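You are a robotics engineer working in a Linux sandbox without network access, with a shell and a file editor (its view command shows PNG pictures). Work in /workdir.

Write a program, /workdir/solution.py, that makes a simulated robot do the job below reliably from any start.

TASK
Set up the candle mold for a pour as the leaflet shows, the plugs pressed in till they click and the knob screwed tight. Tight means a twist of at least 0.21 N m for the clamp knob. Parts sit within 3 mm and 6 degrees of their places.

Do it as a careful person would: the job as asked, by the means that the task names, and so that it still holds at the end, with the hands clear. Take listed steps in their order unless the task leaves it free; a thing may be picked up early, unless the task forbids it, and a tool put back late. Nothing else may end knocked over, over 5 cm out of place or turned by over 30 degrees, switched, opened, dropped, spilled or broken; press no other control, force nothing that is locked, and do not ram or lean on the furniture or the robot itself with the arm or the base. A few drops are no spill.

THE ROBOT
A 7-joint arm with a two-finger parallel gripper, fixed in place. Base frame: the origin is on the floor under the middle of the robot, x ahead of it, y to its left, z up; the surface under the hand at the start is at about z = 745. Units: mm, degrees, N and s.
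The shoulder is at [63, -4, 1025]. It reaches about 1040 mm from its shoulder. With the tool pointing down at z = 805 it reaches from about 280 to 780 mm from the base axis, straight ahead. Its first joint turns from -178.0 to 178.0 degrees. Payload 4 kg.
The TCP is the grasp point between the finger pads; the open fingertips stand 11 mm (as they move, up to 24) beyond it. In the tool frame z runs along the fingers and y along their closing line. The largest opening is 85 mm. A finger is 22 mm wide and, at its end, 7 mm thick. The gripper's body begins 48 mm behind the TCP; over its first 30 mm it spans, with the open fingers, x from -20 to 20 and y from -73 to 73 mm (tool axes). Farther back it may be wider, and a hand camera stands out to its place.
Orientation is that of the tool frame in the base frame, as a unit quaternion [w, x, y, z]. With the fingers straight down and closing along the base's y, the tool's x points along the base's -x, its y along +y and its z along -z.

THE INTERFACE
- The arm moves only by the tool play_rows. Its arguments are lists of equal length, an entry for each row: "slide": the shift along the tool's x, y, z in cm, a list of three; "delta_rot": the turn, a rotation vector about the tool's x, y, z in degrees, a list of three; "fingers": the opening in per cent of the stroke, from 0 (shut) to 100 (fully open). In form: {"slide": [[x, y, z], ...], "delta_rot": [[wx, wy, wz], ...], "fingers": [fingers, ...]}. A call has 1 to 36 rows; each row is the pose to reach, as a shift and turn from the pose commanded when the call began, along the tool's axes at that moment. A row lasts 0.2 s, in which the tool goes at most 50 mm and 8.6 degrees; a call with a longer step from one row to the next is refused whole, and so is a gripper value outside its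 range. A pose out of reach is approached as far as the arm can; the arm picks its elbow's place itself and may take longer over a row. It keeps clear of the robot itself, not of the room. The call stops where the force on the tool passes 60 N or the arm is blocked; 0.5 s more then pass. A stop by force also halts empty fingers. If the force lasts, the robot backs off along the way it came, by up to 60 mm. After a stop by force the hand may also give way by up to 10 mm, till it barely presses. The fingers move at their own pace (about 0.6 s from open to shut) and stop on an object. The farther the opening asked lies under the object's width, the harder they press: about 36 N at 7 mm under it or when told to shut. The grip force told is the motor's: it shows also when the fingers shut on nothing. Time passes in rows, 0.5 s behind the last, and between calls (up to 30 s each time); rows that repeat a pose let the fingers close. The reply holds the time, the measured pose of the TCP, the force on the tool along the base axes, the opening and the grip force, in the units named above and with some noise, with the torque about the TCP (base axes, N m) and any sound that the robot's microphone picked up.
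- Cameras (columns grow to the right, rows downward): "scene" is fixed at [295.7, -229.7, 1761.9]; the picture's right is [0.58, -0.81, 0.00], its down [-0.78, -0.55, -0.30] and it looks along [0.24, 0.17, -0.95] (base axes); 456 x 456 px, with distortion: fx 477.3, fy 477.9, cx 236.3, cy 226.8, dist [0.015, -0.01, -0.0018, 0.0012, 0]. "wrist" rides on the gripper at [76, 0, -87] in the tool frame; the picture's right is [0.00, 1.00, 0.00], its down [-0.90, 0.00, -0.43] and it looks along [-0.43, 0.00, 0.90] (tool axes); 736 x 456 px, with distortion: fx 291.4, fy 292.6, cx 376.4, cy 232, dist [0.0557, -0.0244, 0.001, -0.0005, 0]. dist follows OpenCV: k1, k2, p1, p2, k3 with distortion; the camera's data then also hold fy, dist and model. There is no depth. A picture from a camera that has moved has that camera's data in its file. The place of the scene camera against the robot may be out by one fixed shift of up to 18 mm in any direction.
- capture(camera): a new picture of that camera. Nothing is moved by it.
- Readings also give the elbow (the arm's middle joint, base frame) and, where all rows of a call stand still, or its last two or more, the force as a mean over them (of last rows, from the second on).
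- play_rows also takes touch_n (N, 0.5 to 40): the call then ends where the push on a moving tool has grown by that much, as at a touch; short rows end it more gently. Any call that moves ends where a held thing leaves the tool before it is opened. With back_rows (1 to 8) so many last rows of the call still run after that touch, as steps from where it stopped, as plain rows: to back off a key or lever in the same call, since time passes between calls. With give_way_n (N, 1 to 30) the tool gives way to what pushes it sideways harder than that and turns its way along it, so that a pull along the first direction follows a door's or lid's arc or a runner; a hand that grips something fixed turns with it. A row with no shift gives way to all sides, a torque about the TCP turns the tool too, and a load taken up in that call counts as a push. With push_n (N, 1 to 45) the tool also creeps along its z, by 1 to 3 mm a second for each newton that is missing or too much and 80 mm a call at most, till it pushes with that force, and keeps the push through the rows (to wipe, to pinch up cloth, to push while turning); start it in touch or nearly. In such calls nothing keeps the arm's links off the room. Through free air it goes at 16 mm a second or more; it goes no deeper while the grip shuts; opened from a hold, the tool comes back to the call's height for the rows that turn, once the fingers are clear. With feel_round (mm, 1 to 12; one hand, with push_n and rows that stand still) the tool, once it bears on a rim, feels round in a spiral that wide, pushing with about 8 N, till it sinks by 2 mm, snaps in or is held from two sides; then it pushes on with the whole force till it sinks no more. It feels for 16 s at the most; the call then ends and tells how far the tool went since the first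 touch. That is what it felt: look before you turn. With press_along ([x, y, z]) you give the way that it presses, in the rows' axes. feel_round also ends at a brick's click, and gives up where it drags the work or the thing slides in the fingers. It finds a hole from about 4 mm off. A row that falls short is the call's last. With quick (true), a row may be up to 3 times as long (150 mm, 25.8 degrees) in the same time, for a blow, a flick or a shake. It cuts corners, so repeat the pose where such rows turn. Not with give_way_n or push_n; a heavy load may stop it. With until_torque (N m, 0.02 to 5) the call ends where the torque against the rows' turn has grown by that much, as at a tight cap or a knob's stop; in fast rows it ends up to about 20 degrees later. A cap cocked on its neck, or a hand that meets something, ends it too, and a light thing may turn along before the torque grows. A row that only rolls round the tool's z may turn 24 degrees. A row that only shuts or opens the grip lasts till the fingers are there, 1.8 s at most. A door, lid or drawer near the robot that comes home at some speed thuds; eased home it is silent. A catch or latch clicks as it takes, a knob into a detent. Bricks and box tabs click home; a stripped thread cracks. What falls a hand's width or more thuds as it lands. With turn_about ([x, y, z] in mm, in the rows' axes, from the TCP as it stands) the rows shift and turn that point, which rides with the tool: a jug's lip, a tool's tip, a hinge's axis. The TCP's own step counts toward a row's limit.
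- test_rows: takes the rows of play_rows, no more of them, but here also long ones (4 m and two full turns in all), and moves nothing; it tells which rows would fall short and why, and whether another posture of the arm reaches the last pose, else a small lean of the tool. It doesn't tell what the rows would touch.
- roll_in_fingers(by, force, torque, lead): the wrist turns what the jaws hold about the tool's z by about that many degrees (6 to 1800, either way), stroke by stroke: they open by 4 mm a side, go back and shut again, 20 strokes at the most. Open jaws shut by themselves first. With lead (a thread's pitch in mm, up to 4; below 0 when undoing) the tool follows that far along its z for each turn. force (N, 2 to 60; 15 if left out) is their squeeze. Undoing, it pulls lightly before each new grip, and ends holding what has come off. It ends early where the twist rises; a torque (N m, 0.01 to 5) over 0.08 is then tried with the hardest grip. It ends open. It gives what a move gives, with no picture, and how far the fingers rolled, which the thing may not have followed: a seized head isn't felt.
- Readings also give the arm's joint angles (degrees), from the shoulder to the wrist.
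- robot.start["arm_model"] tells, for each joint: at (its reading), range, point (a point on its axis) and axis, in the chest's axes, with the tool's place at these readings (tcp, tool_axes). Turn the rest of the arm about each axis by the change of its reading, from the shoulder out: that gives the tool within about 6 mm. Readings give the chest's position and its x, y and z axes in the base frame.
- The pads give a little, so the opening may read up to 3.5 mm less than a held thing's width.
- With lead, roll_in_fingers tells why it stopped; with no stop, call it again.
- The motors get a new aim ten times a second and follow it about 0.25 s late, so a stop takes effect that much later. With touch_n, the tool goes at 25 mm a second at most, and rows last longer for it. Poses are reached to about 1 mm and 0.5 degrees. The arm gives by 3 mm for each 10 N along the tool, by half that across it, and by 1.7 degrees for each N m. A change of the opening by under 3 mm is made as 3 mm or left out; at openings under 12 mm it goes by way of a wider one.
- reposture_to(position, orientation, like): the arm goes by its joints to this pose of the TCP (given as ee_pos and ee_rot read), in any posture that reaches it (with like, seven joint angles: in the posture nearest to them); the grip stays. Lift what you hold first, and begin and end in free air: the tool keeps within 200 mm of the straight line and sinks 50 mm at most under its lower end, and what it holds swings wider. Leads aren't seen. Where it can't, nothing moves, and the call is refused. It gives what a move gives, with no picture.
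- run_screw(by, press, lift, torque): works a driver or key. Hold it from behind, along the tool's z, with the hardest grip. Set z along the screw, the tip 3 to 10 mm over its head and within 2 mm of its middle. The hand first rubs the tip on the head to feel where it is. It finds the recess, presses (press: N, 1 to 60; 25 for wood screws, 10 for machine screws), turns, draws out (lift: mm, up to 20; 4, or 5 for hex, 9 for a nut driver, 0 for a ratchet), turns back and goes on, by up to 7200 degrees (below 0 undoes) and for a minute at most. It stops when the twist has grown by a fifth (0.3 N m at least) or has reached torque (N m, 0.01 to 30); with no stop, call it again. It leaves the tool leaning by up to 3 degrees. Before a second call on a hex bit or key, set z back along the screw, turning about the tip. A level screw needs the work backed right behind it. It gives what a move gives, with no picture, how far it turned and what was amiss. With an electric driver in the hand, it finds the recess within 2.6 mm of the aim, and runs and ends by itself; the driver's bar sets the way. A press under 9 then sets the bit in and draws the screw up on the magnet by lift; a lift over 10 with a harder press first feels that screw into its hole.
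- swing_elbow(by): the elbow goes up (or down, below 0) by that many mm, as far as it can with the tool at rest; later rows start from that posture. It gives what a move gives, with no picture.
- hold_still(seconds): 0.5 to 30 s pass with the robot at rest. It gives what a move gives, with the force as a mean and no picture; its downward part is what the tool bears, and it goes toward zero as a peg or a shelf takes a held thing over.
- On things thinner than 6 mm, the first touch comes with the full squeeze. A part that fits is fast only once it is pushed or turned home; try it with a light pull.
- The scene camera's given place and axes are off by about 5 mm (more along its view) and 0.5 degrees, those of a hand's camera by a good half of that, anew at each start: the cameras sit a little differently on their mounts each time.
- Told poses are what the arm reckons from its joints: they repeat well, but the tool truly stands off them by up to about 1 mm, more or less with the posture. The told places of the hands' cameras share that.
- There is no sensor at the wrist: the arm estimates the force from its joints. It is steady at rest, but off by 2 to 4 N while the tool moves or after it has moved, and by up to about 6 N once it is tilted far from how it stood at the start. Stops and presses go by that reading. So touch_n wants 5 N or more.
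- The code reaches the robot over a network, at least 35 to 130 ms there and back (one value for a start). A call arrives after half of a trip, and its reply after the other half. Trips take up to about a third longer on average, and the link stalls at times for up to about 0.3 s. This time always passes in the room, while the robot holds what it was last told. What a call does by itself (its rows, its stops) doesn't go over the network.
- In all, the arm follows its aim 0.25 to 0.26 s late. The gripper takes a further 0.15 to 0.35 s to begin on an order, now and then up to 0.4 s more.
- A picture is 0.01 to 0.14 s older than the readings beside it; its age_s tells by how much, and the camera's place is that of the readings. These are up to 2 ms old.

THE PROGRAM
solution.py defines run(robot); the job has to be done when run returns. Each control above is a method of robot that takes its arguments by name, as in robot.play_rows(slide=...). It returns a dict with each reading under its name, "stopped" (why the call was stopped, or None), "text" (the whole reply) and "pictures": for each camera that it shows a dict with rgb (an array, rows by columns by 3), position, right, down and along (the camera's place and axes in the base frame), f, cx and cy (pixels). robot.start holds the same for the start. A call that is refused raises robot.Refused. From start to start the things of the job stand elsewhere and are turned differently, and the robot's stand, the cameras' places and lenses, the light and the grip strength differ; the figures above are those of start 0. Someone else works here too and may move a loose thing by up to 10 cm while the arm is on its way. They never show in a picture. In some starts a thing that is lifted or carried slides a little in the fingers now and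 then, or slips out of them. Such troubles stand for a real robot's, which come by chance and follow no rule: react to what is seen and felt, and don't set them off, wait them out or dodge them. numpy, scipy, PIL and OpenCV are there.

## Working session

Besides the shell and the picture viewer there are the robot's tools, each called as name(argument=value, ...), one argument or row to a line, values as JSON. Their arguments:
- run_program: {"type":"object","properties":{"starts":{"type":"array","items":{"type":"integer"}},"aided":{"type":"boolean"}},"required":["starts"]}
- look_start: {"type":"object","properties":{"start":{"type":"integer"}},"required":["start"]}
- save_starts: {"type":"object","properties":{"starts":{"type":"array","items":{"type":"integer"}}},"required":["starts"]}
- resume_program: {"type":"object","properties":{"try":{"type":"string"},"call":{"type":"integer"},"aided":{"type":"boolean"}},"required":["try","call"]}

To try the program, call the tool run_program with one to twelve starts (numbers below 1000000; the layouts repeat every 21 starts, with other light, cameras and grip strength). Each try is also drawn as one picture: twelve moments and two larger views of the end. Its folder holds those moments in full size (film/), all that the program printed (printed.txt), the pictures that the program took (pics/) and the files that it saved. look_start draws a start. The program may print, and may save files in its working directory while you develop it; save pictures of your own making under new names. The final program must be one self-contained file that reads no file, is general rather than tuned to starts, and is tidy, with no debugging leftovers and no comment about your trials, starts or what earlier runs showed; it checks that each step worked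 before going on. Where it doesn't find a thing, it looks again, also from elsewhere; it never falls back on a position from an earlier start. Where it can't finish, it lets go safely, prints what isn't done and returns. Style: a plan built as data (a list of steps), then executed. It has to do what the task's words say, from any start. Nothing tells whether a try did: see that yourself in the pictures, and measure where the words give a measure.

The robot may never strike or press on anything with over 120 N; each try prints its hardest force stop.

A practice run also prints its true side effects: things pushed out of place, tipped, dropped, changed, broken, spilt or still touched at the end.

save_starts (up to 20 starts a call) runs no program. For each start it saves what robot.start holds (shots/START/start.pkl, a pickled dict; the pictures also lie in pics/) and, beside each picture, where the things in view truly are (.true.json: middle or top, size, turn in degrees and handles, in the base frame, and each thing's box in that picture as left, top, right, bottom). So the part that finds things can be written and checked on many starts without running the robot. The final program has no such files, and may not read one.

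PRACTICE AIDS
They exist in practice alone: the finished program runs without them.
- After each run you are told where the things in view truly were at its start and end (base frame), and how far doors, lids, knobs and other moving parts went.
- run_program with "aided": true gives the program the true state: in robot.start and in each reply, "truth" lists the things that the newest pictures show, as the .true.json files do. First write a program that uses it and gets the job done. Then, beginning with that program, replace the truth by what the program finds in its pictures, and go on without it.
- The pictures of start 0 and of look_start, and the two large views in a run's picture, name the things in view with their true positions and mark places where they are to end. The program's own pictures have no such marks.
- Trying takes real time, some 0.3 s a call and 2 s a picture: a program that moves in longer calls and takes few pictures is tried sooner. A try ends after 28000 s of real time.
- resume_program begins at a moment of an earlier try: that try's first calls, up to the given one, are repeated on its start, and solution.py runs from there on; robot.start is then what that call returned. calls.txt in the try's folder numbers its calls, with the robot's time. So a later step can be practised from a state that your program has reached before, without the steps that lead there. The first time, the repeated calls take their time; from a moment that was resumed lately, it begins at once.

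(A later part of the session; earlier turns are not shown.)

```bash
cd /workdir && cat src/30_camera.py src/40_fit.py
```

```text
# ---------------------------------------------------------------- the hand and its camera

CAMERA = Pose(vec(76.4, 0, -86.6), turn(vec(0, 1, 0), -25.45) @ turn(UP, 90))


def fingertip_reach(opening):
    """How far the fingertips stand beyond the TCP at an opening."""
    return float(np.interp(opening, (0, 21, 32, 42.4, 54, 64.5, 75, 85.3),
                           (24, 24, 23.3, 22.1, 20.2, 17.8, 14.8, 11.1)))


def finger_boxes(opening):
    """The fingers as boxes (low corner, high corner) in the tool frame."""
    tip, y = fingertip_reach(opening), opening / 2
    left = [((-11, y, tip - 15), (11, y + 8, tip)),
            ((-11, y, tip - 38), (11, y + 15, tip - 15)),
            ((-14, y, tip - 56), (14, y + 26, tip - 38)),
            ((-20, max(y - 20, 8), -80), (20, min(y + 48, 73), tip - 52))]
    right = [((lo[0], -hi[1], lo[2]), (hi[0], -lo[1], hi[2])) for lo, hi in left]
    return left + right


HAND_BOXES = [((-20, -40, -100), (20, 40, -48)),       # palm
              ((-58, -22, -112), (-20, 22, -62)),      # box behind the palm
              ((40, -20, -128), (108, 20, -76)),       # camera
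              ((40, -48, -185), (92, 48, -125)),       # the arm's own camera housing
              ((-47, -32, -350), (47, 32, -92)),       # wrist
              ((-32, -47, -350), (32, 47, -92))]


def ramp(x, low, high):
    return np.clip((x - low) / (high - low), 0, 1)


class View:
    """A picture of the wrist camera, with the place that it was taken from."""

    def __init__(self, picture, tool, opening, mount):
        self.rgb = picture["rgb"]
        self.tool, self.opening = tool, opening
        self.focal = vec(picture["f"], picture.get("fy", picture["f"]))
        self.centre = vec(picture["cx"], picture["cy"])
        self.dist = np.array(picture.get("dist", np.zeros(5)), float)
        self.maps = {}
        self.remount(mount)

    def remount(self, mount):
        self.pose = self.tool * mount
        self.maps.pop("free", None)

    def project(self, points, pose=None):
        q = (pose or self.pose).to_local(points).astype(np.float32 if np.ndim(points) > 2 else float)
        x, y = (q[..., i] / np.maximum(q[..., 2], 1.0) for i in (0, 1))
        k1, k2, p1, p2, k3 = self.dist.tolist()
        r2 = np.minimum(x * x + y * y, 2.8)
        k = 1 + r2 * (k1 + r2 * (k2 + r2 * k3))
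        return self.centre + self.focal * np.stack([x * k + 2 * p1 * x * y + p2 * (r2 + 2 * x * x),
                                                    y * k + 2 * p2 * x * y + p1 * (r2 + 2 * y * y)], -1)

    def ray(self, pixel):
        plain = cv2.undistortPoints(((pixel - self.centre) / self.focal).reshape(-1, 1, 2), np.eye(3), self.dist)
        return unit(np.insert(plain.reshape(pixel.shape), 2, 1.0, -1) @ self.pose.R.T)

    def at_height(self, pixel, z):
        ray = self.ray(pixel)
        return self.pose.p + ray * (z - self.pose.p[2]) / min(ray[2], -1e-3)

    def scale(self, point):
        """Pixels per mm at a point."""
        return self.focal[0] / max(self.pose.to_local(point)[2], 1.0)

    def sample(self, name, pixels):
        """The values of one of the picture's maps at the pixels."""
        u, v = (np.atleast_2d(pixels[..., i]).astype(np.float32) for i in (0, 1))
        image = self.map(name)
        border = cv2.BORDER_CONSTANT if name == "free" else cv2.BORDER_REPLICATE
        values = cv2.remap(image, u, v, cv2.INTER_LINEAR, borderMode=border)
        return values.reshape(pixels.shape[:-1] + image.shape[2:]) / np.float32(255)

    def sees(self, points):
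        return self.sample("free", self.project(points)) > 0.99

    def map(self, name):
        """The smoothed picture ("rgb"), its brightness ("light"), what the hand leaves "free", or
        the share of a colour; in steps of 1/255."""
        if name not in self.maps:
            self.maps[name] = np.round(255 * self.make_map(name)).astype(np.uint16 if name in ("rgb", "light") else np.uint8)
        return self.maps[name]

    def make_map(self, name):
        if name == "free":
            return self.free_of_hand()
        rgb = self.rgb.astype(np.float32)
        if name in ("rgb", "light"):
            return cv2.GaussianBlur(rgb if name == "rgb" else rgb.mean(2), (0, 0), 0.6)
        hue, saturation, value = cv2.split(cv2.cvtColor(cv2.GaussianBlur(rgb, (0, 0), 0.8), cv2.COLOR_RGB2HSV))
        if name == "black":
            r, g, _ = cv2.split(cv2.GaussianBlur(rgb, (0, 0), 1.0))
            level = float(np.clip(np.percentile(value, 60), 100, 140))
            return (ramp(value, 0.72 * level, 0.55 * level) * ramp(saturation, 0.45, 0.3)
                    * ramp((g - r) / (g + 20), 0.13, 0.05))
        middle, width, pale = {"orange": (24, 13, 0.42), "blue": (218, 20, 0.40), "red": (356, 16, 0.28),
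                               "brass": (52, 22, 0.36), "green": (172, 30, 0.17)}[name]
        return (ramp(abs(wrap(hue - middle)), width + 5, width - 5) * ramp(saturation, pale - 0.1, pale + 0.1)
                * ramp(value * saturation, 6, 14))

    def free_of_hand(self):
        """1 where the picture shows the room, 0 where it shows the gripper or its own border."""
        free = np.zeros(self.rgb.shape[:2], np.uint8)
        free[3:-3, 3:-3] = 1
        for lo, hi in finger_boxes(self.opening) + finger_boxes(self.opening + 4)[::4] + HAND_BOXES[:1]:
            corners = cuboid((lo[0], hi[0]), (lo[1], hi[1]), (max(lo[2], -70), hi[2]))
            pixels = self.project(self.tool.to_world(corners))
            cv2.fillConvexPoly(free, cv2.convexHull(np.round(pixels).astype(np.int32)), 0)
        return cv2.erode(free, np.ones((5, 5), np.uint8))


# ---------------------------------------------------------------- fitting models to edges

STEP = 0.5      # pixels between the samples across an edge


def hulls(kind, pose, view):
    """For each convex piece, its outline: corner points (in the part's frame) and their pixels."""
    result = []
    for solid in kind.solids:
        pixels = view.project(pose.to_world(solid))
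        order = cv2.convexHull(pixels.astype(np.float32), returnPoints=False).ravel()
        result.append((solid[order], pixels[order]))
    return result


def outward(pixels):
    """Normals of the sides of a convex polygon in the picture."""
    sides = np.roll(pixels, -1, 0) - pixels
    normals = unit(np.c_[sides[:, 1], -sides[:, 0]])
    return normals * np.sign(np.sum(normals * (pixels - pixels.mean(0))))


def silhouette(kind, pose, view):
    """Points on the outline of a part as a view shows it, and the outline's normals there."""
    pieces = [(corners, pixels, outward(pixels)) for corners, pixels in hulls(kind, pose, view)]
    points, normals = [], []
    for corners, pixels, sides in pieces:
        run = np.r_[0, np.cumsum(np.linalg.norm(np.roll(pixels, -1, 0) - pixels, axis=1))]
        along = np.linspace(0, run[-1], int(np.clip(run[-1] / 2.5, 12, 160)), endpoint=False)
        i = np.clip(np.searchsorted(run, along, side="right") - 1, 0, len(corners) - 1)
        share = ((along - run[i]) / np.maximum(run[i + 1] - run[i], 1e-9))[:, None]
        spots = corners[i] + share * (np.roll(corners, -1, 0)[i] - corners[i])
        beside = view.project(pose.to_world(spots)) + 1.2 * sides[i]
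        keep = np.ones(len(spots), bool)
        for _, other, other_sides in pieces:
            if other is not pixels:
                keep &= (beside @ other_sides.T - np.sum(other * other_sides, 1)).max(1) > 0.6
        points.append(spots[keep])
        normals.append(sides[i][keep])
    return np.vstack(points), np.vstack(normals)


def circle_normals(points, pose, view):
    pixels = view.project(pose.to_world(points))
    sides = np.roll(pixels, -1, 0) - np.roll(pixels, 1, 0)
    normals = unit(np.c_[sides[:, 1], -sides[:, 0]])
    return normals * np.sign(np.sum(normals * (pixels - pixels.mean(0))))


def model_edges(kind, pose, view):
    """The edges that a view should show of a part, as (points, normals, look) groups."""
    points, normals = silhouette(kind, pose, view)
    if kind.sunk and pose.tilt < 15:
        points, normals = points[points[:, 2] > kind.sunk], normals[points[:, 2] > kind.sunk]
    groups = []
    for mark in kind.marks:
        middle = pose.to_world(vec(0, 0, mark.z))
        size = mark.radius * view.scale(middle)
        if mark.facing * pose.axis @ unit(view.pose.p - middle) > 0.2 and size > 2.5:
            rim = circle(mark.radius, mark.z, int(np.clip(2.5 * size, 12, 100)))
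            groups.append((rim, circle_normals(rim, pose, view), mark.outward))
            if mark.radius >= kind.radius:
                apart = abs(points[:, 2] - mark.z) > 1
                points, normals = points[apart], normals[apart]
    return [(points, normals, kind.colour)] + groups


def find_edges(view, pixels, normals, look, reach):
    """Searches across each model point for its edge; gives offsets in pixels and weights (0 to 1).

    look is a colour (the outline of something of that colour), "metal" (any contrast), "ridge"
    (a bright line), or +1 / -1 (brighter / darker along the normal).
    """
    pad = 8
    offsets = np.arange(-round(reach / STEP) - pad, round(reach / STEP) + pad + 1) * STEP
    across = pixels[:, None] + normals[:, None] * offsets[None, :, None]
    along = np.c_[-normals[:, 1], normals[:, 0]][:, None]
    rgb = sum(view.sample("rgb", across + k * along) for k in (-1, 0, 1)) / 3
    level = rgb.mean((1, 2))[:, None] + 25
    slope = ndimage.gaussian_filter1d(rgb, 0.7 / STEP, axis=1, order=1) / STEP
    contrast = np.sqrt((slope ** 2).mean(2)) / level
    if look == "ridge":
        light = rgb.mean(2)
        response = (ndimage.gaussian_filter1d(light, 1.5 / STEP, axis=1)
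                    - ndimage.gaussian_filter1d(light, 3.0 / STEP, axis=1)) / level
    elif look == "metal" or (look == "brass" and reach <= 2):
        response = contrast
    elif look == "black":
        inside = view.sample(look, across - 2 * normals[:, None])
        response = contrast * inside * (slope.sum(2) > 0)
    elif look in (1, -1):
        response = look * slope.mean(2) / level
    else:
        drop = -ndimage.gaussian_filter1d(view.sample(look, across), 1.2 / STEP, axis=1, order=1) / STEP
        response = 0.3 * drop if reach > 2 else contrast * ramp(drop, 0.02, 0.12)
    inner = response[:, pad:-pad]
    peaks = (inner >= response[:, pad - 1:-pad - 1]) & (inner > response[:, pad + 1:-pad + 1])
    nearness = 1 - 0.5 * (offsets[pad:-pad] / reach) ** 2
    best = np.argmax(np.sqrt(np.maximum(inner, 0)) * peaks * nearness, 1)
    rows = np.arange(len(best))
    before, here, after = (response[rows, best + pad + k] for k in (-1, 0, 1))
    shift = np.clip(0.5 * (after - before) / np.maximum(2 * here - before - after, 1e-9), -0.5, 0.5)
    return offsets[best + pad] + STEP * shift, ramp(here, 0.008, 0.03) * peaks[rows, best]


def match_edges(kind, pose, view, reach):
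    """The model points in free view, their normals, and the offsets and weights of the edges found."""
    found = []
    for points, normals, look in model_edges(kind, pose, view):
        points = pose.to_world(points)
        pixels = view.project(points)
        free = view.sample("free", pixels) > 0.99 if len(points) else np.zeros(0, bool)
        if free.any():
            found.append((points[free], normals[free],
                          *find_edges(view, pixels[free], normals[free], look, reach)))
    return [np.concatenate(column) for column in zip(*found)]


def brass_within(view, points, normals):
    """How clearly there is brass inside these points of a pin's outline and none outside."""
    pixels, width = view.project(points), 2 * PIN.radius * view.scale(points.mean(0))
    inside = np.max([view.sample("brass", pixels - depth * width * normals) for depth in (0.25, 0.5, 0.75)], 0)
    outside = np.maximum(view.sample("brass", pixels + 3 * normals), view.sample("brass", pixels - (width + 3) * normals))
    return 0.75 * ramp(inside - outside, 0.2, 0.6)


def agreement(kind, pose, views):
    """The share of a part's expected edges that the views show in their places."""
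    shares = []
    for view in views:
        if found := match_edges(kind, pose, view, 2.0):
            points, normals, offsets, weights = found
            share = weights * np.exp(-0.5 * (offsets / 0.8) ** 2)
            shares.append(np.maximum(share, brass_within(view, points, normals)) if kind is PIN else share)
    return float(np.concatenate(shares).mean()) if shares else 0.0


def fit(kind, pose, views, freedom=np.eye(6), reaches=(8, 5, 3, 3, 2, 1.5, 1.5)):
    """Moves a part's pose till its edges lie on those of the views.

    The rows of freedom are the allowed motions: a shift (mm) and a turn about the part's middle
    (scaled to mm at its rim).
    """
    lever = max(kind.radius, kind.height / 2)
    for reach in reaches:
        middle = kind.middle(pose)
        normal, right = np.eye(len(freedom)) * 2.0, np.zeros(len(freedom))
        for view in views:
            found = match_edges(kind, pose, view, reach)
            if not found:
                continue
            points, normals, offsets, weights = found
            pixels = view.project(points)
            per_mm = np.stack([np.sum((view.project(points + 0.1 * e) - pixels) * normals, 1) / 0.1
                               for e in np.eye(3)], 1)
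            slopes = np.c_[per_mm, np.cross(points - middle, per_mm) / lever] @ freedom.T
            weights = weights / (1 + (offsets / (0.35 * reach)) ** 2)
            normal += slopes.T @ (slopes * weights[:, None])
            right += slopes.T @ (offsets * weights)
        move = np.linalg.solve(normal, right) @ freedom
        rotation = from_turn_vector(np.degrees(move[3:] / lever))
        pose = Pose(middle + move[:3] + rotation @ (pose.p - middle), rotation @ pose.R)
    return pose


def motions(shifts=(), turns=()):
    """The freedom for fit: shifts along and turns about the given directions."""
    return np.array([np.r_[d, 0, 0, 0] for d in shifts] + [np.r_[0, 0, 0, d] for d in turns], float)


SIDEWAYS = motions(np.eye(3)[:2])
FLAT = motions(np.eye(3)[:2], [UP])
```

```bash
cd /workdir && cat src/50_find.py src/55_survey.py src/57_room.py
```

```text
# ---------------------------------------------------------------- finding things

class Chart:
    """A grid over a piece of the table, onto which views are laid as if seen from above."""

    def __init__(self, low, high, room=None, cell=2.0):
        self.cell = cell
        self.grid = np.stack(np.meshgrid(np.arange(low[0], high[0], cell),
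                                         np.arange(low[1], high[1], cell), indexing="ij"), -1)
        self.level = room.level(np.insert(self.grid, 2, 0.0, -1)) if room else None

    def layer(self, view, name, z):
        """A map of the view as it would lie at height z, and where that is in sight."""
        pixels = view.project(np.dstack([self.grid, np.full(self.grid.shape[:2], z)]))
        return view.sample(name, pixels), view.sample("free", pixels)

    def stencil(self, points, half):
        """A kernel that takes the mean over these horizontal offsets."""
        n = int(half / self.cell) + 2
        kernel = np.zeros((2 * n + 1, 2 * n + 1), np.float32)
        np.add.at(kernel, tuple(np.round(points[:, :2] / self.cell).astype(int).T + n), 1 / len(points))
        return cv2.GaussianBlur(kernel, (0, 0), 0.5)

    def peaks(self, score, count, apart):
        """The places of the highest local maxima, best first, and their indices in the grid."""
        top = ndimage.maximum_filter(score, size=2 * int(apart / self.cell) + 1)
        cells = np.argwhere((score == top) & (score > 0.02))
        cells = cells[np.argsort(-score[tuple(cells.T)])[:count]]
        return [(self.grid[tuple(cell)], tuple(cell)) for cell in cells]

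    def contains(self, point):
        return bool(np.all(point[:2] >= self.grid[0, 0]) and np.all(point[:2] <= self.grid[-1, -1]))


def spread(image, kernel):
    return cv2.filter2D(image.astype(np.float32), -1, kernel, borderType=cv2.BORDER_CONSTANT)


def bright_circles(chart, views, radius, z):
    """For each place, how well the views show a bright circle round it at height z."""
    kernel = chart.stencil(circle(radius, 0, 360), radius)
    total, seen = 0.0, 0.3
    for view in views:
        light, free = chart.layer(view, "light", z)
        around = cv2.GaussianBlur(light, (0, 0), 4.0 / chart.cell)
        total = total + spread(np.clip((light - around) / (around + 25) / 0.15, -1, 1) * free, kernel)
        seen = seen + spread(free, kernel)
    return total / seen


RIMS = [circle(SOCKET_RADIUS[size], SOCKET_HEIGHT, 72, spot[:2]) for size, spot in SOCKETS]


def socket_rims(base, view):
    """Points on the rims of the sockets, and the rims' normals there in a view."""
    return base.to_world(np.vstack(RIMS)), np.vstack([circle_normals(rim, base, view) for rim in RIMS])


def find_base(chart, views):
    """The mold base, from the pattern of its four sockets; None if no view shows it."""
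    best, base = 0.15, None
    for view in views:
        rims = {size: cv2.dilate(np.maximum(bright_circles(chart, [view], radius, PLATE_Z + SOCKET_HEIGHT), 0),
                                 np.ones((3, 3), np.uint8)) for size, radius in SOCKET_RADIUS.items()}
        for yaw in np.arange(-90, 90, 3.0):
            steps = [np.round((turn(UP, yaw) @ spot)[:2] / chart.cell).astype(int) for _, spot in SOCKETS]
            score = np.prod([np.roll(rims[size], -step, (0, 1)) for (size, _), step in zip(SOCKETS, steps)], 0)
            if score.max() ** 0.25 > best:
                spot = chart.grid[np.unravel_index(score.argmax(), score.shape)]
                best, base = score.max() ** 0.25, Pose(np.r_[spot, PLATE_Z], turn(UP, yaw))
    return base


def calibrate(base, views):
    """Fits the camera's mount and the base's place to the socket rims in all views together.

    Gives the mount, the base, and the median miss in pixels.
    """
    def unpack(x):
        return (CAMERA * Pose(x[:3], from_turn_vector(x[3:6])),
                Pose(base.p + x[6:9], turn(UP, x[9]) @ base.R))

    def misses(x):
        mount, place = unpack(x)
        points = place.to_world(np.vstack(RIMS))
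        return np.concatenate([np.sum((view.project(points[used], view.tool * mount) - pixels) * normals, 1)
                               for view, used, pixels, normals in seen])

    x = np.zeros(10)
    stiffness = vec(0.5, 0.5, 0.5, 4, 4, 4, 0, 0, 10, 0)
    for reach in (12, 9, 6, 3, 2):
        mount, place = unpack(x)
        seen = []
        for view in views:
            view.remount(mount)
            points, normals = socket_rims(place, view)
            pixels = view.project(points)
            offsets, weights = find_edges(view, pixels, normals, "ridge", reach)
            used = (weights > 0.9) & (view.sample("free", pixels) > 0.99)
            seen.append((view, used, (pixels + normals * offsets[:, None])[used], normals[used]))
        scale = reach / 4
        x = least_squares(lambda x: np.r_[scale * np.arcsinh(misses(x) / scale), stiffness * x], x).x
    mount, place = unpack(x)
    for view in views:
        view.remount(mount)
    return mount, place, float(np.median(abs(misses(x))))


def shows_base(view, base, parts):
    """Whether the socket rims that none of the parts hides lie where the base is thought to stand."""
    hidden = np.zeros(view.rgb.shape[:2], np.uint8)
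    for part in parts:
        for _, outline in hulls(part.kind, part.pose, view):
            cv2.fillConvexPoly(hidden, np.round(outline).astype(np.int32), 1)
    points, normals = socket_rims(base, view)
    pixels = view.project(points)
    used = view.sees(points)
    used[used] = cv2.dilate(hidden, np.ones((3, 3), np.uint8))[tuple(pixels[used].astype(int).T[::-1])] == 0
    if used.sum() < 30:
        return True
    offsets, weights = find_edges(view, pixels[used], normals[used], "ridge", 4)
    log(' base', used.sum(), round(np.mean(weights * (abs(offsets) < 1.5)), 2)) #DEV
    return np.mean(weights * (abs(offsets) < 1.5)) > 0.33


def posed(kind, middle, axis, spin=0.0):
    R = swing(UP, axis) @ turn(UP, spin)
    return Pose(middle - R[:, 2] * kind.height / 2, R)


def flipped(kind, pose):
    return pose * Pose(UP * kind.height, np.diag([1.0, -1.0, -1.0]))


def differ(kind, a, b, shift, degrees):
    """Whether two poses of a part lie farther apart than a shift or a tilt."""
    tilt = angle_between(a.axis, b.axis)
    return norm(kind.middle(a) - kind.middle(b)) > shift or min(tilt, 180 - tilt if kind.two_ended else tilt) > degrees


def lowest(kind, pose):
    return float(pose.to_world(np.vstack(kind.solids))[:, 2].min())


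def blobs(view, colour):
    """The patches of a colour in a view, as (middle pixel, area in pixels)."""
    mask = ((view.map(colour) > 127) & (view.map("free") > 0)).astype(np.uint8)
    contours, _ = cv2.findContours(cv2.morphologyEx(mask, cv2.MORPH_CLOSE, np.ones((3, 3), np.uint8)),
                                   cv2.RETR_EXTERNAL, cv2.CHAIN_APPROX_NONE)
    moments = [cv2.moments(contour) for contour in contours]
    return [(vec(m["m10"], m["m01"]) / m["m00"], m["m00"]) for m in moments if m["m00"] > 60]


def colour_spots(kind, chart, views, z):
    """Places at height z of patches that have this kind's colour and about its size, the most often seen first."""
    area = 2800.0 if kind is CROSS else np.pi * kind.radius ** 2
    spots = []
    for view in views:
        for pixel, size in blobs(view, kind.colour):
            spot = view.at_height(pixel, z)
            if chart.contains(spot) and 0.3 < size / view.scale(spot) ** 2 / area < 2.2:
                spots.append(spot)
    groups = []
    while spots:
        points = np.array(spots)
        near = np.linalg.norm(points[:, None] - points[None], axis=2) < 16
        group = near[near.sum(1).argmax()]
        groups.append(np.median(points[group], 0))
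        spots = list(points[~group])
    return groups


def attitudes(kind):
    """Ways in which a part may lie, as (axis, spin): the usual one first, then all others."""
    spins = (0, 22, 45, 67) if kind is CROSS else (0,)
    tilts = (20, 160) if kind is CROSS else (35, 90, 145)
    others = [turn(compass(a), tilt) @ UP for tilt in tilts for a in range(0, 360, 60)] + [-UP]
    return [(UP, spin) for spin in spins], [(axis, spin) for axis in others for spin in spins[::2]]


def standing_tubes(kind, chart, views):
    for z in (MAT_Z, TABLE_Z, PLATE_Z + 6):
        score = bright_circles(chart, views, kind.radius - 1.2, z + kind.height)
        for spot, _ in chart.peaks(score, 4, 20):
            yield Pose(np.r_[spot, z])


def lying_rods(kind, chart, views, lift=0.0):
    """Lists of poses in which a tube or pin might lie: the tube found by its long edges, the pin by its colour."""
    z, half = chart.level + kind.radius + lift, kind.height / 2
    layers = []
    for view in views:
        image, free = chart.layer(view, "brass" if kind is PIN else "light", z)
        steep = 1 / (1 + (np.linalg.norm(chart.grid - view.pose.p[:2], axis=2) / (view.pose.p[2] - z) / 0.6) ** 4)
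        layers.append((image if kind is PIN else np.array(np.gradient(np.log(image + 25))),
                       (cv2.erode(free, np.ones((3, 3), np.uint8)) * steep).astype(np.float32)))
    seen = sum(weight for _, weight in layers) + 0.1
    scores, directions = [], range(0, 180, 6)
    for direction in directions:
        along, across = compass(direction), compass(direction + 90)

        def strip(aside, low=-half, high=half):
            return chart.stencil(np.linspace(low, high, 90)[:, None] * along + aside * across, 1.8 * half)

        if kind is PIN:
            brass = sum(image * weight for image, weight in layers) / seen
            scores.append(spread(brass, strip(0) - (strip(-7) + strip(7)) / 2))
            continue
        edges = sum(ramp(abs(gx * across[0] + gy * across[1]) - 2 * abs(gx * along[0] + gy * along[1]), 0.01, 0.05)
                    * weight for (gx, gy), weight in layers) / seen
        beyond = (strip(0, half + 6, half + 25) + strip(0, -half - 25, -half - 6)) / 2
        lines = cv2.dilate(np.maximum(spread(edges, strip(0) - 0.8 * beyond), 0), np.ones((3, 3), np.uint8))
        step = np.round(1.06 * kind.radius * across[:2] / chart.cell).astype(int)
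        scores.append(np.sqrt(np.roll(lines, step, (0, 1)) * np.roll(lines, -step, (0, 1))))
    for spot, cell in chart.peaks(cv2.GaussianBlur(np.max(scores, 0), (0, 0), 0.8), 10, 14):
        axis, middle = compass(directions[np.argmax([score[cell] for score in scores])]), np.r_[spot, z[cell]]
        near, aside = nearest_views(middle, views, 3), 0.65 * kind.radius * np.cross(UP, axis)
        poses = [fit(kind, posed(kind, middle + shift * axis + side * aside, axis), near, FLAT, (6, 4, 3))
                 for shift in (0, -12, 12) for side in ((0,) if kind is PIN else (0, -1, 1))]
        yield sorted(poses, key=lambda pose: -agreement(kind, pose, near))[:2]


def standing_pins(chart, views):
    total, seen = 0.0, 3.0
    for view in views:
        for z in np.arange(MAT_Z + 20, MAT_Z + PIN.height, 6):
            brass, free = chart.layer(view, "brass", z)
            total, seen = total + brass * free, seen + free
    score = cv2.GaussianBlur(total / seen, (0, 0), 0.7)
    for spot, cell in chart.peaks(score, 8, 14):
        yield Pose(np.r_[spot, PLATE_Z + PIN_SEAT if chart.level[cell] > MAT_Z else MAT_Z])


@dataclass(eq=False)
class Part:
    kind: Kind
    pose: Pose
    score: float = 1.0

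    @property
    def middle(self):
        return self.kind.middle(self.pose)

    def overlaps(self, other):
        """Whether the two cannot both be there."""
        if self.kind is other.kind is PIN:
            ends = self.pose.to_local(other.pose.to_world([vec(0, 0, 0), UP * PIN.height]))
            return np.hypot(ends[:, 0], ends[:, 1]).mean() < 10 and abs(ends[:, 2].mean() - PIN.height / 2) < PIN.height
        room = sum(min(part.kind.radius, 25.0, part.kind.height / 2 + 8) for part in (self, other))
        return norm(self.middle - other.middle) < max(0.7 * room, 10.0)


def nearest_views(point, views, count=4):
    usable = [view for view in views if view.sees(point)]
    return sorted(usable, key=lambda view: norm(view.pose.p - point))[:count]


def refined(kind, guesses, views):
    """The part that fits the views best, starting from each of the guessed poses."""
    parts = [Part(kind, guesses[0], 0.0)]
    views = nearest_views(parts[0].middle, views)
    if len(views) < 2:
        return parts[0]
    for guess in guesses:
        pose = fit(kind, guess, views, np.eye(6)[:3], (8,))
        pose = fit(kind, pose, views, np.eye(6), (8, 5, 4, 3, 2, 1.5))
        if kind.two_ended and pose.axis[2] < 0:
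            pose = posed(kind, kind.middle(pose), -pose.axis)
        if lowest(kind, pose) > TABLE_Z - 4:
            rarity = 0.08 if pose.tilt > 60 and not kind.two_ended else 0.0
            parts.append(Part(kind, pose, agreement(kind, pose, views) - rarity))
    best = max(parts, key=lambda part: part.score)
    if best.score > 0 and best.pose.tilt < 12 and kind is not PIN:
        pose = fit(kind, posed(kind, best.middle, UP, best.pose.yaw), views, motions(np.eye(3), [UP]), (3, 2, 1.5))
        upright = Part(kind, pose, agreement(kind, pose, views))
        if upright.score > best.score - 0.05:
            return upright
    return best


def guesses_of(kind, chart, views, room):
    """Rough poses of things that may be of this kind: lists of them, one for each place.

    They come in three lots: as such a part usually rests, as it may after a fall, and on the mold.
    """
    mold = Chart(room.base.p - 130, room.base.p + 130, room)
    if kind.two_ended:
        standing = list(standing_pins(chart, views) if kind is PIN else standing_tubes(kind, chart, views))
        yield [[pose] for pose in standing]
        tipped = [turn(compass(a), 14) @ UP for a in range(0, 360, 60)]
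        yield ([[posed(kind, pose.p + (UP - axis / 2) * kind.height, axis) for axis in tipped] for pose in standing]
               + list(lying_rods(kind, chart, views)))
        yield [guesses for lift in (9, 18) for guesses in lying_rods(kind, mold, views, lift)]
    else:
        spots, (usual, others) = colour_spots(kind, chart, views, MAT_Z + 7), attitudes(kind)
        for ways in (usual, others):
            yield [[posed(kind, spot, *way) for way in ways] for spot in spots]
        spots = [spot for lift in (14, 40, 70, 95) for spot in colour_spots(kind, mold, views, PLATE_Z + lift)]
        yield [[posed(kind, spot, *way) for way in usual + others] for spot in spots]


def find_parts(chart, views, room, doubtful):
    """The parts that the views show on a chart, other than those known to be in the room.

    The doubtful parts compete with what is newly found.
    """
    def missing(kind, parts):
        return room.quota(kind) - sum(part.kind is kind for part in known + parts)

    known = room.loose + room.seated
    sources = {kind: guesses_of(kind, chart, views, room) for kind in KINDS}
    candidates, found = list(doubtful), []
    for _ in range(3):
        sure = [part for part in found if room.credit(part) > part.kind.sure]
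        for kind in KINDS:
            if missing(kind, sure) > 0:
                candidates += [refined(kind, guesses, views) for guesses in next(sources[kind])
                               if not any(Part(kind, guesses[0]).overlaps(part) for part in known + sure)]
        found = []
        for part in sorted(filter(room.admits, candidates), key=room.credit, reverse=True):
            if missing(part.kind, found) > 0 and not any(part.overlaps(other) for other in known + found):
                found.append(part)
    find_parts.candidates = candidates #DEV
    return found


def hold_in(view, load):
    """The pose in the tool frame that a view shows of a held part, and how well it shows it.

    The pose thought of is kept unless the part has clearly slid down or swung in the fingers.
    """
    kind = load.kind
    squash = min(view.opening / (2 * kind.grip_radius), 1.0) if kind.soft else 1.0
    hand = view.tool * Pose(np.zeros(3), np.diag([1, squash, 1]))
    x, y, z = view.tool.R.T
    thought, down = hand * load.pose, unit(y * y[2] - UP)
    pose = fit(kind, thought, [view], motions([x]), (3, 2, 1.5))
    score = agreement(kind, pose, [view])
    first = score #DEV
    if score < 0.7:
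        slid = []
        for sink, pitch in itertools.product(range(0, 31 if kind.two_ended else 13, 4), (0, -14, 14)):
            guess = Pose(hand.p + down * sink, turn(y, pitch) @ hand.R) * load.pose
            guess = fit(kind, guess, [view], motions([down], [y]), (10, 6, 4))
            slid.append(fit(kind, guess, [view], motions([x, z], [y]), (3, 2, 1.5, 1.5)))
        best = max(slid, key=lambda guess: agreement(kind, guess, [view]))
        log(' slid?', view.tool.to_local(kind.middle(best)) - load.middle, round(agreement(kind, best, [view]), 2)) #DEV
        if agreement(kind, best, [view]) > score + 0.12 and differ(kind, best, thought, 2.5, 3.5):
            pose, score = best, agreement(kind, best, [view])
    seen = Pose(hand.to_local(pose.p), Rotation.from_matrix(np.linalg.solve(hand.R, pose.R)).as_matrix())
    log(' in hand', kind.middle(seen) - load.middle, round(angle_between(seen.axis, load.pose.axis), 1), round(first, 2), round(score, 2)) #DEV
    return seen, score


def with_spokes_on_axes(ring, views):
    """A ring's pose, turned about its axis so that its spokes lie along its x and y."""
    inner, hub = (mark.radius for mark in ring.kind.marks[:2])
    likeness = np.zeros(360)
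    for view in views:
        def colours(radius):
            pixels = view.project(ring.pose.to_world(circle(radius, ring.kind.height, 360)))
            return view.sample("rgb", pixels), view.sample("free", pixels)

        face = np.median(colours(inner + 3)[0], 0)
        for radius in np.linspace(hub + 1.5, inner - 1.5, 4):
            rgb, free = colours(radius)
            likeness += free * np.exp(-3 * np.linalg.norm(rgb - face, axis=1) / norm(face))
    return spun(ring.pose, np.argmax(ndimage.gaussian_filter1d(likeness.reshape(4, 90).sum(0), 2, mode="wrap")))


# ---------------------------------------------------------------- the table and what stands on it

FARTHEST = 1060.0                         # nothing farther from the robot is taken for a part
WALL_GAP = 35.0
LEAFLET_SIZE = (420.0, 300.0)
LEAFLET_RULES = (-201, -67, 67, 201)      # the upright lines between its panels, from its middle


def landmarks(views):
    """Points in space, from the features that pairs of views have in common."""
    sift, matcher, features, points = cv2.SIFT_create(contrastThreshold=0.015), cv2.BFMatcher(), [], []
    for view in views:
        keys, looks = sift.detectAndCompute((view.map("light") // 255).astype(np.uint8), view.map("free"))
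        if len(keys) > 1:
            features.append((view.pose.p, view.ray(np.array([key.pt for key in keys])), looks))
    for (a, rays_a, looks_a), (b, rays_b, looks_b) in itertools.combinations(features, 2):
        for match, second in matcher.knnMatch(looks_a, looks_b, k=2):
            u, v = rays_a[match.queryIdx], rays_b[match.trainIdx]
            if match.distance < 0.75 * second.distance and u @ v < 0.985:
                s, t = np.linalg.lstsq(np.c_[u, -v], b - a, rcond=None)[0]
                if min(s, t) > 100 and norm(a + s * u - b - t * v) < 2.0:
                    points.append(a + s * u)
    return np.array(points).reshape(-1, 3)


def dark_lines(views, grid, contrast):
    """For each column of a grid of points, how much darker the views show it than its neighbours."""
    dark, seen = 0.0, 20.0
    for view in views:
        pixels = view.project(grid)
        light, free = view.sample("light", pixels), view.sample("free", pixels)
        dark = dark + np.sum(np.clip(1 - light / (cv2.blur(light, (15, 1)) + 1), -contrast, contrast) * free, 0)
        seen = seen + free.sum(0)
    return dark / seen


def find_leaflet(views):
    """The frame of the standing leaflet (at its foot, x up its slope, y along it), or None."""
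    points = landmarks(views)
    points = points[points[:, 2] > PLATE_Z + 8]
    on_sheet, random = points[:0], np.random.default_rng(0)
    for _ in range(600 if len(points) > 25 else 0):
        a, b, c = random.choice(points, 3, replace=False)
        normal = unit(np.cross(b - a, c - a))
        near = points[abs((points - a) @ normal) < 2.5]
        if abs(normal[2]) < 0.8 and norm(normal) > 0.5 and len(near) > len(on_sheet):
            on_sheet = near
    if len(on_sheet) < 25:
        return None
    centre = on_sheet.mean(0)
    normal = np.linalg.svd(on_sheet - centre, full_matrices=False)[2][2]
    normal *= np.sign(normal[2])
    slope = unit(UP - normal[2] * normal)
    sheet = Pose(centre - slope * (centre[2] - TABLE_Z) / slope[2], np.c_[slope, np.cross(normal, slope), normal])
    grid = sheet.to_world(cuboid(np.arange(20, 170, 2.0), np.arange(-400, 401), (0,))).reshape(-1, 801, 3)
    rules = ndimage.maximum_filter1d(dark_lines(views, grid, 0.06), 5)
    middle = np.argmax(sum(np.roll(rules, -rule) for rule in LEAFLET_RULES)[300:501]) - 100
    return sheet.shifted(sheet.R[:, 1] * middle)


def find_mat(chart, views):
    """The frame of the mat and half its sides, or None."""
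    layers = [chart.layer(view, "green", MAT_Z) for view in views]
    green = sum(image * free for image, free in layers) / (sum(free for _, free in layers) + 0.1) > 0.5
    patches, count = ndimage.label(ndimage.binary_opening(ndimage.binary_closing(green, iterations=2), iterations=4))
    if not count:
        return None
    largest = patches == 1 + np.argmax(np.bincount(patches.ravel())[1:])
    centre, sides, angle = cv2.minAreaRect(chart.grid[largest].astype(np.float32))
    return Pose(vec(*centre, MAT_Z), turn(UP, angle)), np.array(sides) / 2 + 1


def find_walls(views, base):
    """The y of the walls on the right and on the left, from the dark lines where the table meets them."""
    aside = np.arange(-800, 801, 2.0)
    grid = cuboid(np.arange(TABLE_FRONT + 50, base.p[0] + 200, 4.0), base.p[1] + aside, (TABLE_Z,)).reshape(-1, len(aside), 3)
    dark = dark_lines(views, grid, 0.2)
    return [base.p[1] + aside[np.argmax(dark * (side * aside > 430))] for side in (-1, 1)]


def skin(solids):
    """Points all over convex solids that stand upright, some millimetres apart."""
    points = []
    for solid in solids:
        low, high = solid[:, 2].min(), solid[:, 2].max()
        outline = np.unique(solid[::2 if len(solid) > 90 else 1, :2].round(), axis=0)
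        core = (outline + outline.mean(0)) / 2
        points += [np.c_[outline, np.full(len(outline), z)] for z in np.linspace(low, high, int((high - low) / 12) + 2)]
        points += [np.c_[core, np.full(len(core), z)] for z in (low, high)]
    points = np.vstack(points)
    return points[np.unique((points / 4).round(), axis=0, return_index=True)[1]]


SKINS = {kind: skin(kind.solids) for kind in KINDS}
CORNERS = np.array(list(itertools.product((0, 1), repeat=3)))
POST = skin([lathe((4, 0), (4, POST_HEIGHT))])
PIN_HOLDER = skin([lathe((9, 0), (9, HOLDER_HEIGHT))])


def hand_boxes(opening):
    return np.array(finger_boxes(opening) + HAND_BOXES, float)


class Room:
    """What is known to stand on the table, and how much room that leaves to the hand."""

    def __init__(self, base, mat, leaflet, walls):
        self.base, self.leaflet, self.walls = base, leaflet, walls
        self.floors = [(spun(base, 45), vec(PLATE_HALF, PLATE_HALF))]
        self.floors += [mat] if mat else []
        self.fixtures = [base.to_world(POST)]
        if leaflet:
            width, height = LEAFLET_SIZE
            self.fixtures.append(leaflet.to_world(cuboid(np.linspace(0, height, 26),
                                                         np.linspace(-width / 2, width / 2, 36), (0,))))
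        self.loose = []
        self.seated = []
        self.refuted = []
        self.mistaken = None      # a kind of which one of the known parts may be something else

    def quota(self, kind):
        return kind.count + (kind is self.mistaken)

    def is_complete(self):
        found = [part.kind for part in self.loose + self.seated if part.score > part.kind.likely + 0.08]
        return all(found.count(kind) >= kind.count for kind in KINDS)

    def refutals(self, part):
        """How often a closer look has shown that such a part is not in this place."""
        return sum(other.kind is part.kind and norm(other.middle - part.middle) < 10 for other in self.refuted)

    def credit(self, part):
        return part.score - 0.16 * self.refutals(part)

    def admits(self, part):
        """Whether a part could really be where it was found."""
        if self.leaflet:
            _, along, off = self.leaflet.to_local(part.middle)
            if abs(along) < LEAFLET_SIZE[0] / 2 and off < min(part.kind.radius, 10):
                return False
        score = part.score if part.kind is self.mistaken else self.credit(part)
        return score > part.kind.likely and norm(part.middle[:2]) < FARTHEST

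    def unrest(self, part):
        """What speaks against a part's pose because it is sunk into its floor or floats above it."""
        surface = part.pose.to_world(SKINS[part.kind])
        above = surface[:, 2].min() - min(self.level(surface).min(), PLATE_Z)
        return float(np.interp(above, (-3.5, -1.5, 2.5, 5), (0.2, 0, 0, 0.1)))

    def add(self, parts):
        self.loose += parts
        self.fixtures += [PIN_HOLDER + np.r_[part.pose.p[:2], MAT_Z] for part in parts
                          if part.kind is PIN and part.pose.tilt < 10 and self.level(part.pose.p) <= MAT_Z]

    def refute(self, part):
        self.loose.remove(part)
        self.refuted.append(part)

    def in_sight(self, part, views):
        """In how many of the views the top of a part is hidden neither by the hand nor by other parts."""
        top = part.middle + UP * (part.middle[2] - lowest(part.kind, part.pose))
        cloud = self.cloud(top, [part]) - top
        cloud, count = cloud[cloud[:, 2] > 12], 0
        for view in views:
            sight = unit(view.pose.p - top)
            if view.sees(np.array([top, part.middle])).all():
                count += np.linalg.norm(np.cross(cloud, sight), axis=1).min(initial=99) > 6
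        return count

    def level(self, points):
        """The height of the surface under each point."""
        level = np.full(np.shape(points)[:-1], TABLE_Z)
        for frame, half in self.floors:
            over = np.all(abs(frame.to_local(points)[..., :2]) < half, -1)
            level = np.where(over, np.maximum(level, frame.p[2]), level)
        for size, spot in SOCKETS:
            over = np.linalg.norm((self.base.to_local(points) - spot)[..., :2], axis=-1) < SOCKET_RADIUS[size] + 3
            level = np.where(over, np.maximum(level, self.base.p[2] + SOCKET_HEIGHT), level)
        return level

    def cloud(self, near=None, without=()):
        """Points on all things but some parts; with near, on those within the hand's length of that place."""
        parts = [part.pose.to_world(SKINS[part.kind]) for part in self.loose + self.seated if part not in without]
        points = np.vstack(self.fixtures + parts)
        return points if near is None else points[np.linalg.norm(points[:, :2] - near[:2], axis=1) < 260]

    def headroom(self, tool, opening):
        """The least height of the hand above the table, mat or plate."""
        corners = tool.to_world(hand_boxes(opening)[:, CORNERS, (0, 1, 2)])
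        return float(np.min(corners[..., 2] - self.level(corners)))

    def is_off_walls(self, tool):
        """Whether hand and wrist stay so far from the walls that the forearm does too."""
        aside = tool.to_world(hand_boxes(50.0)[:, CORNERS, (0, 1, 2)])[..., 1]
        return self.walls[0] + WALL_GAP < aside.min() and aside.max() < self.walls[1] - WALL_GAP

    def clearance(self, tool, opening, cloud):
        """The least gap between the hand and the points, up to 30 mm."""
        boxes, points = hand_boxes(opening), tool.to_local(cloud)
        points = points[np.all((points > boxes.min((0, 1)) - 30) & (points < boxes.max((0, 1)) + 30), 1)]
        outside = np.maximum(np.maximum(boxes[:, :1] - points, points - boxes[:, 1:]), 0)
        return float(np.linalg.norm(outside, axis=2).min(initial=30.0))

    def gap_round(self, kind, pose, cloud):
        """The least gap between a part and the points or the table, up to 30 mm."""
        points = pose.to_local(cloud)
        aside = np.hypot(points[:, 0], points[:, 1]) - kind.radius
        along = abs(points[:, 2] - kind.height / 2) - kind.height / 2
        surface = pose.to_world(SKINS[kind])
        gap = min(float(np.min(surface[:, 2] - self.level(surface))), 30.0)
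        return float(np.hypot(np.maximum(aside, 0), np.maximum(along, 0)).min(initial=gap))
```

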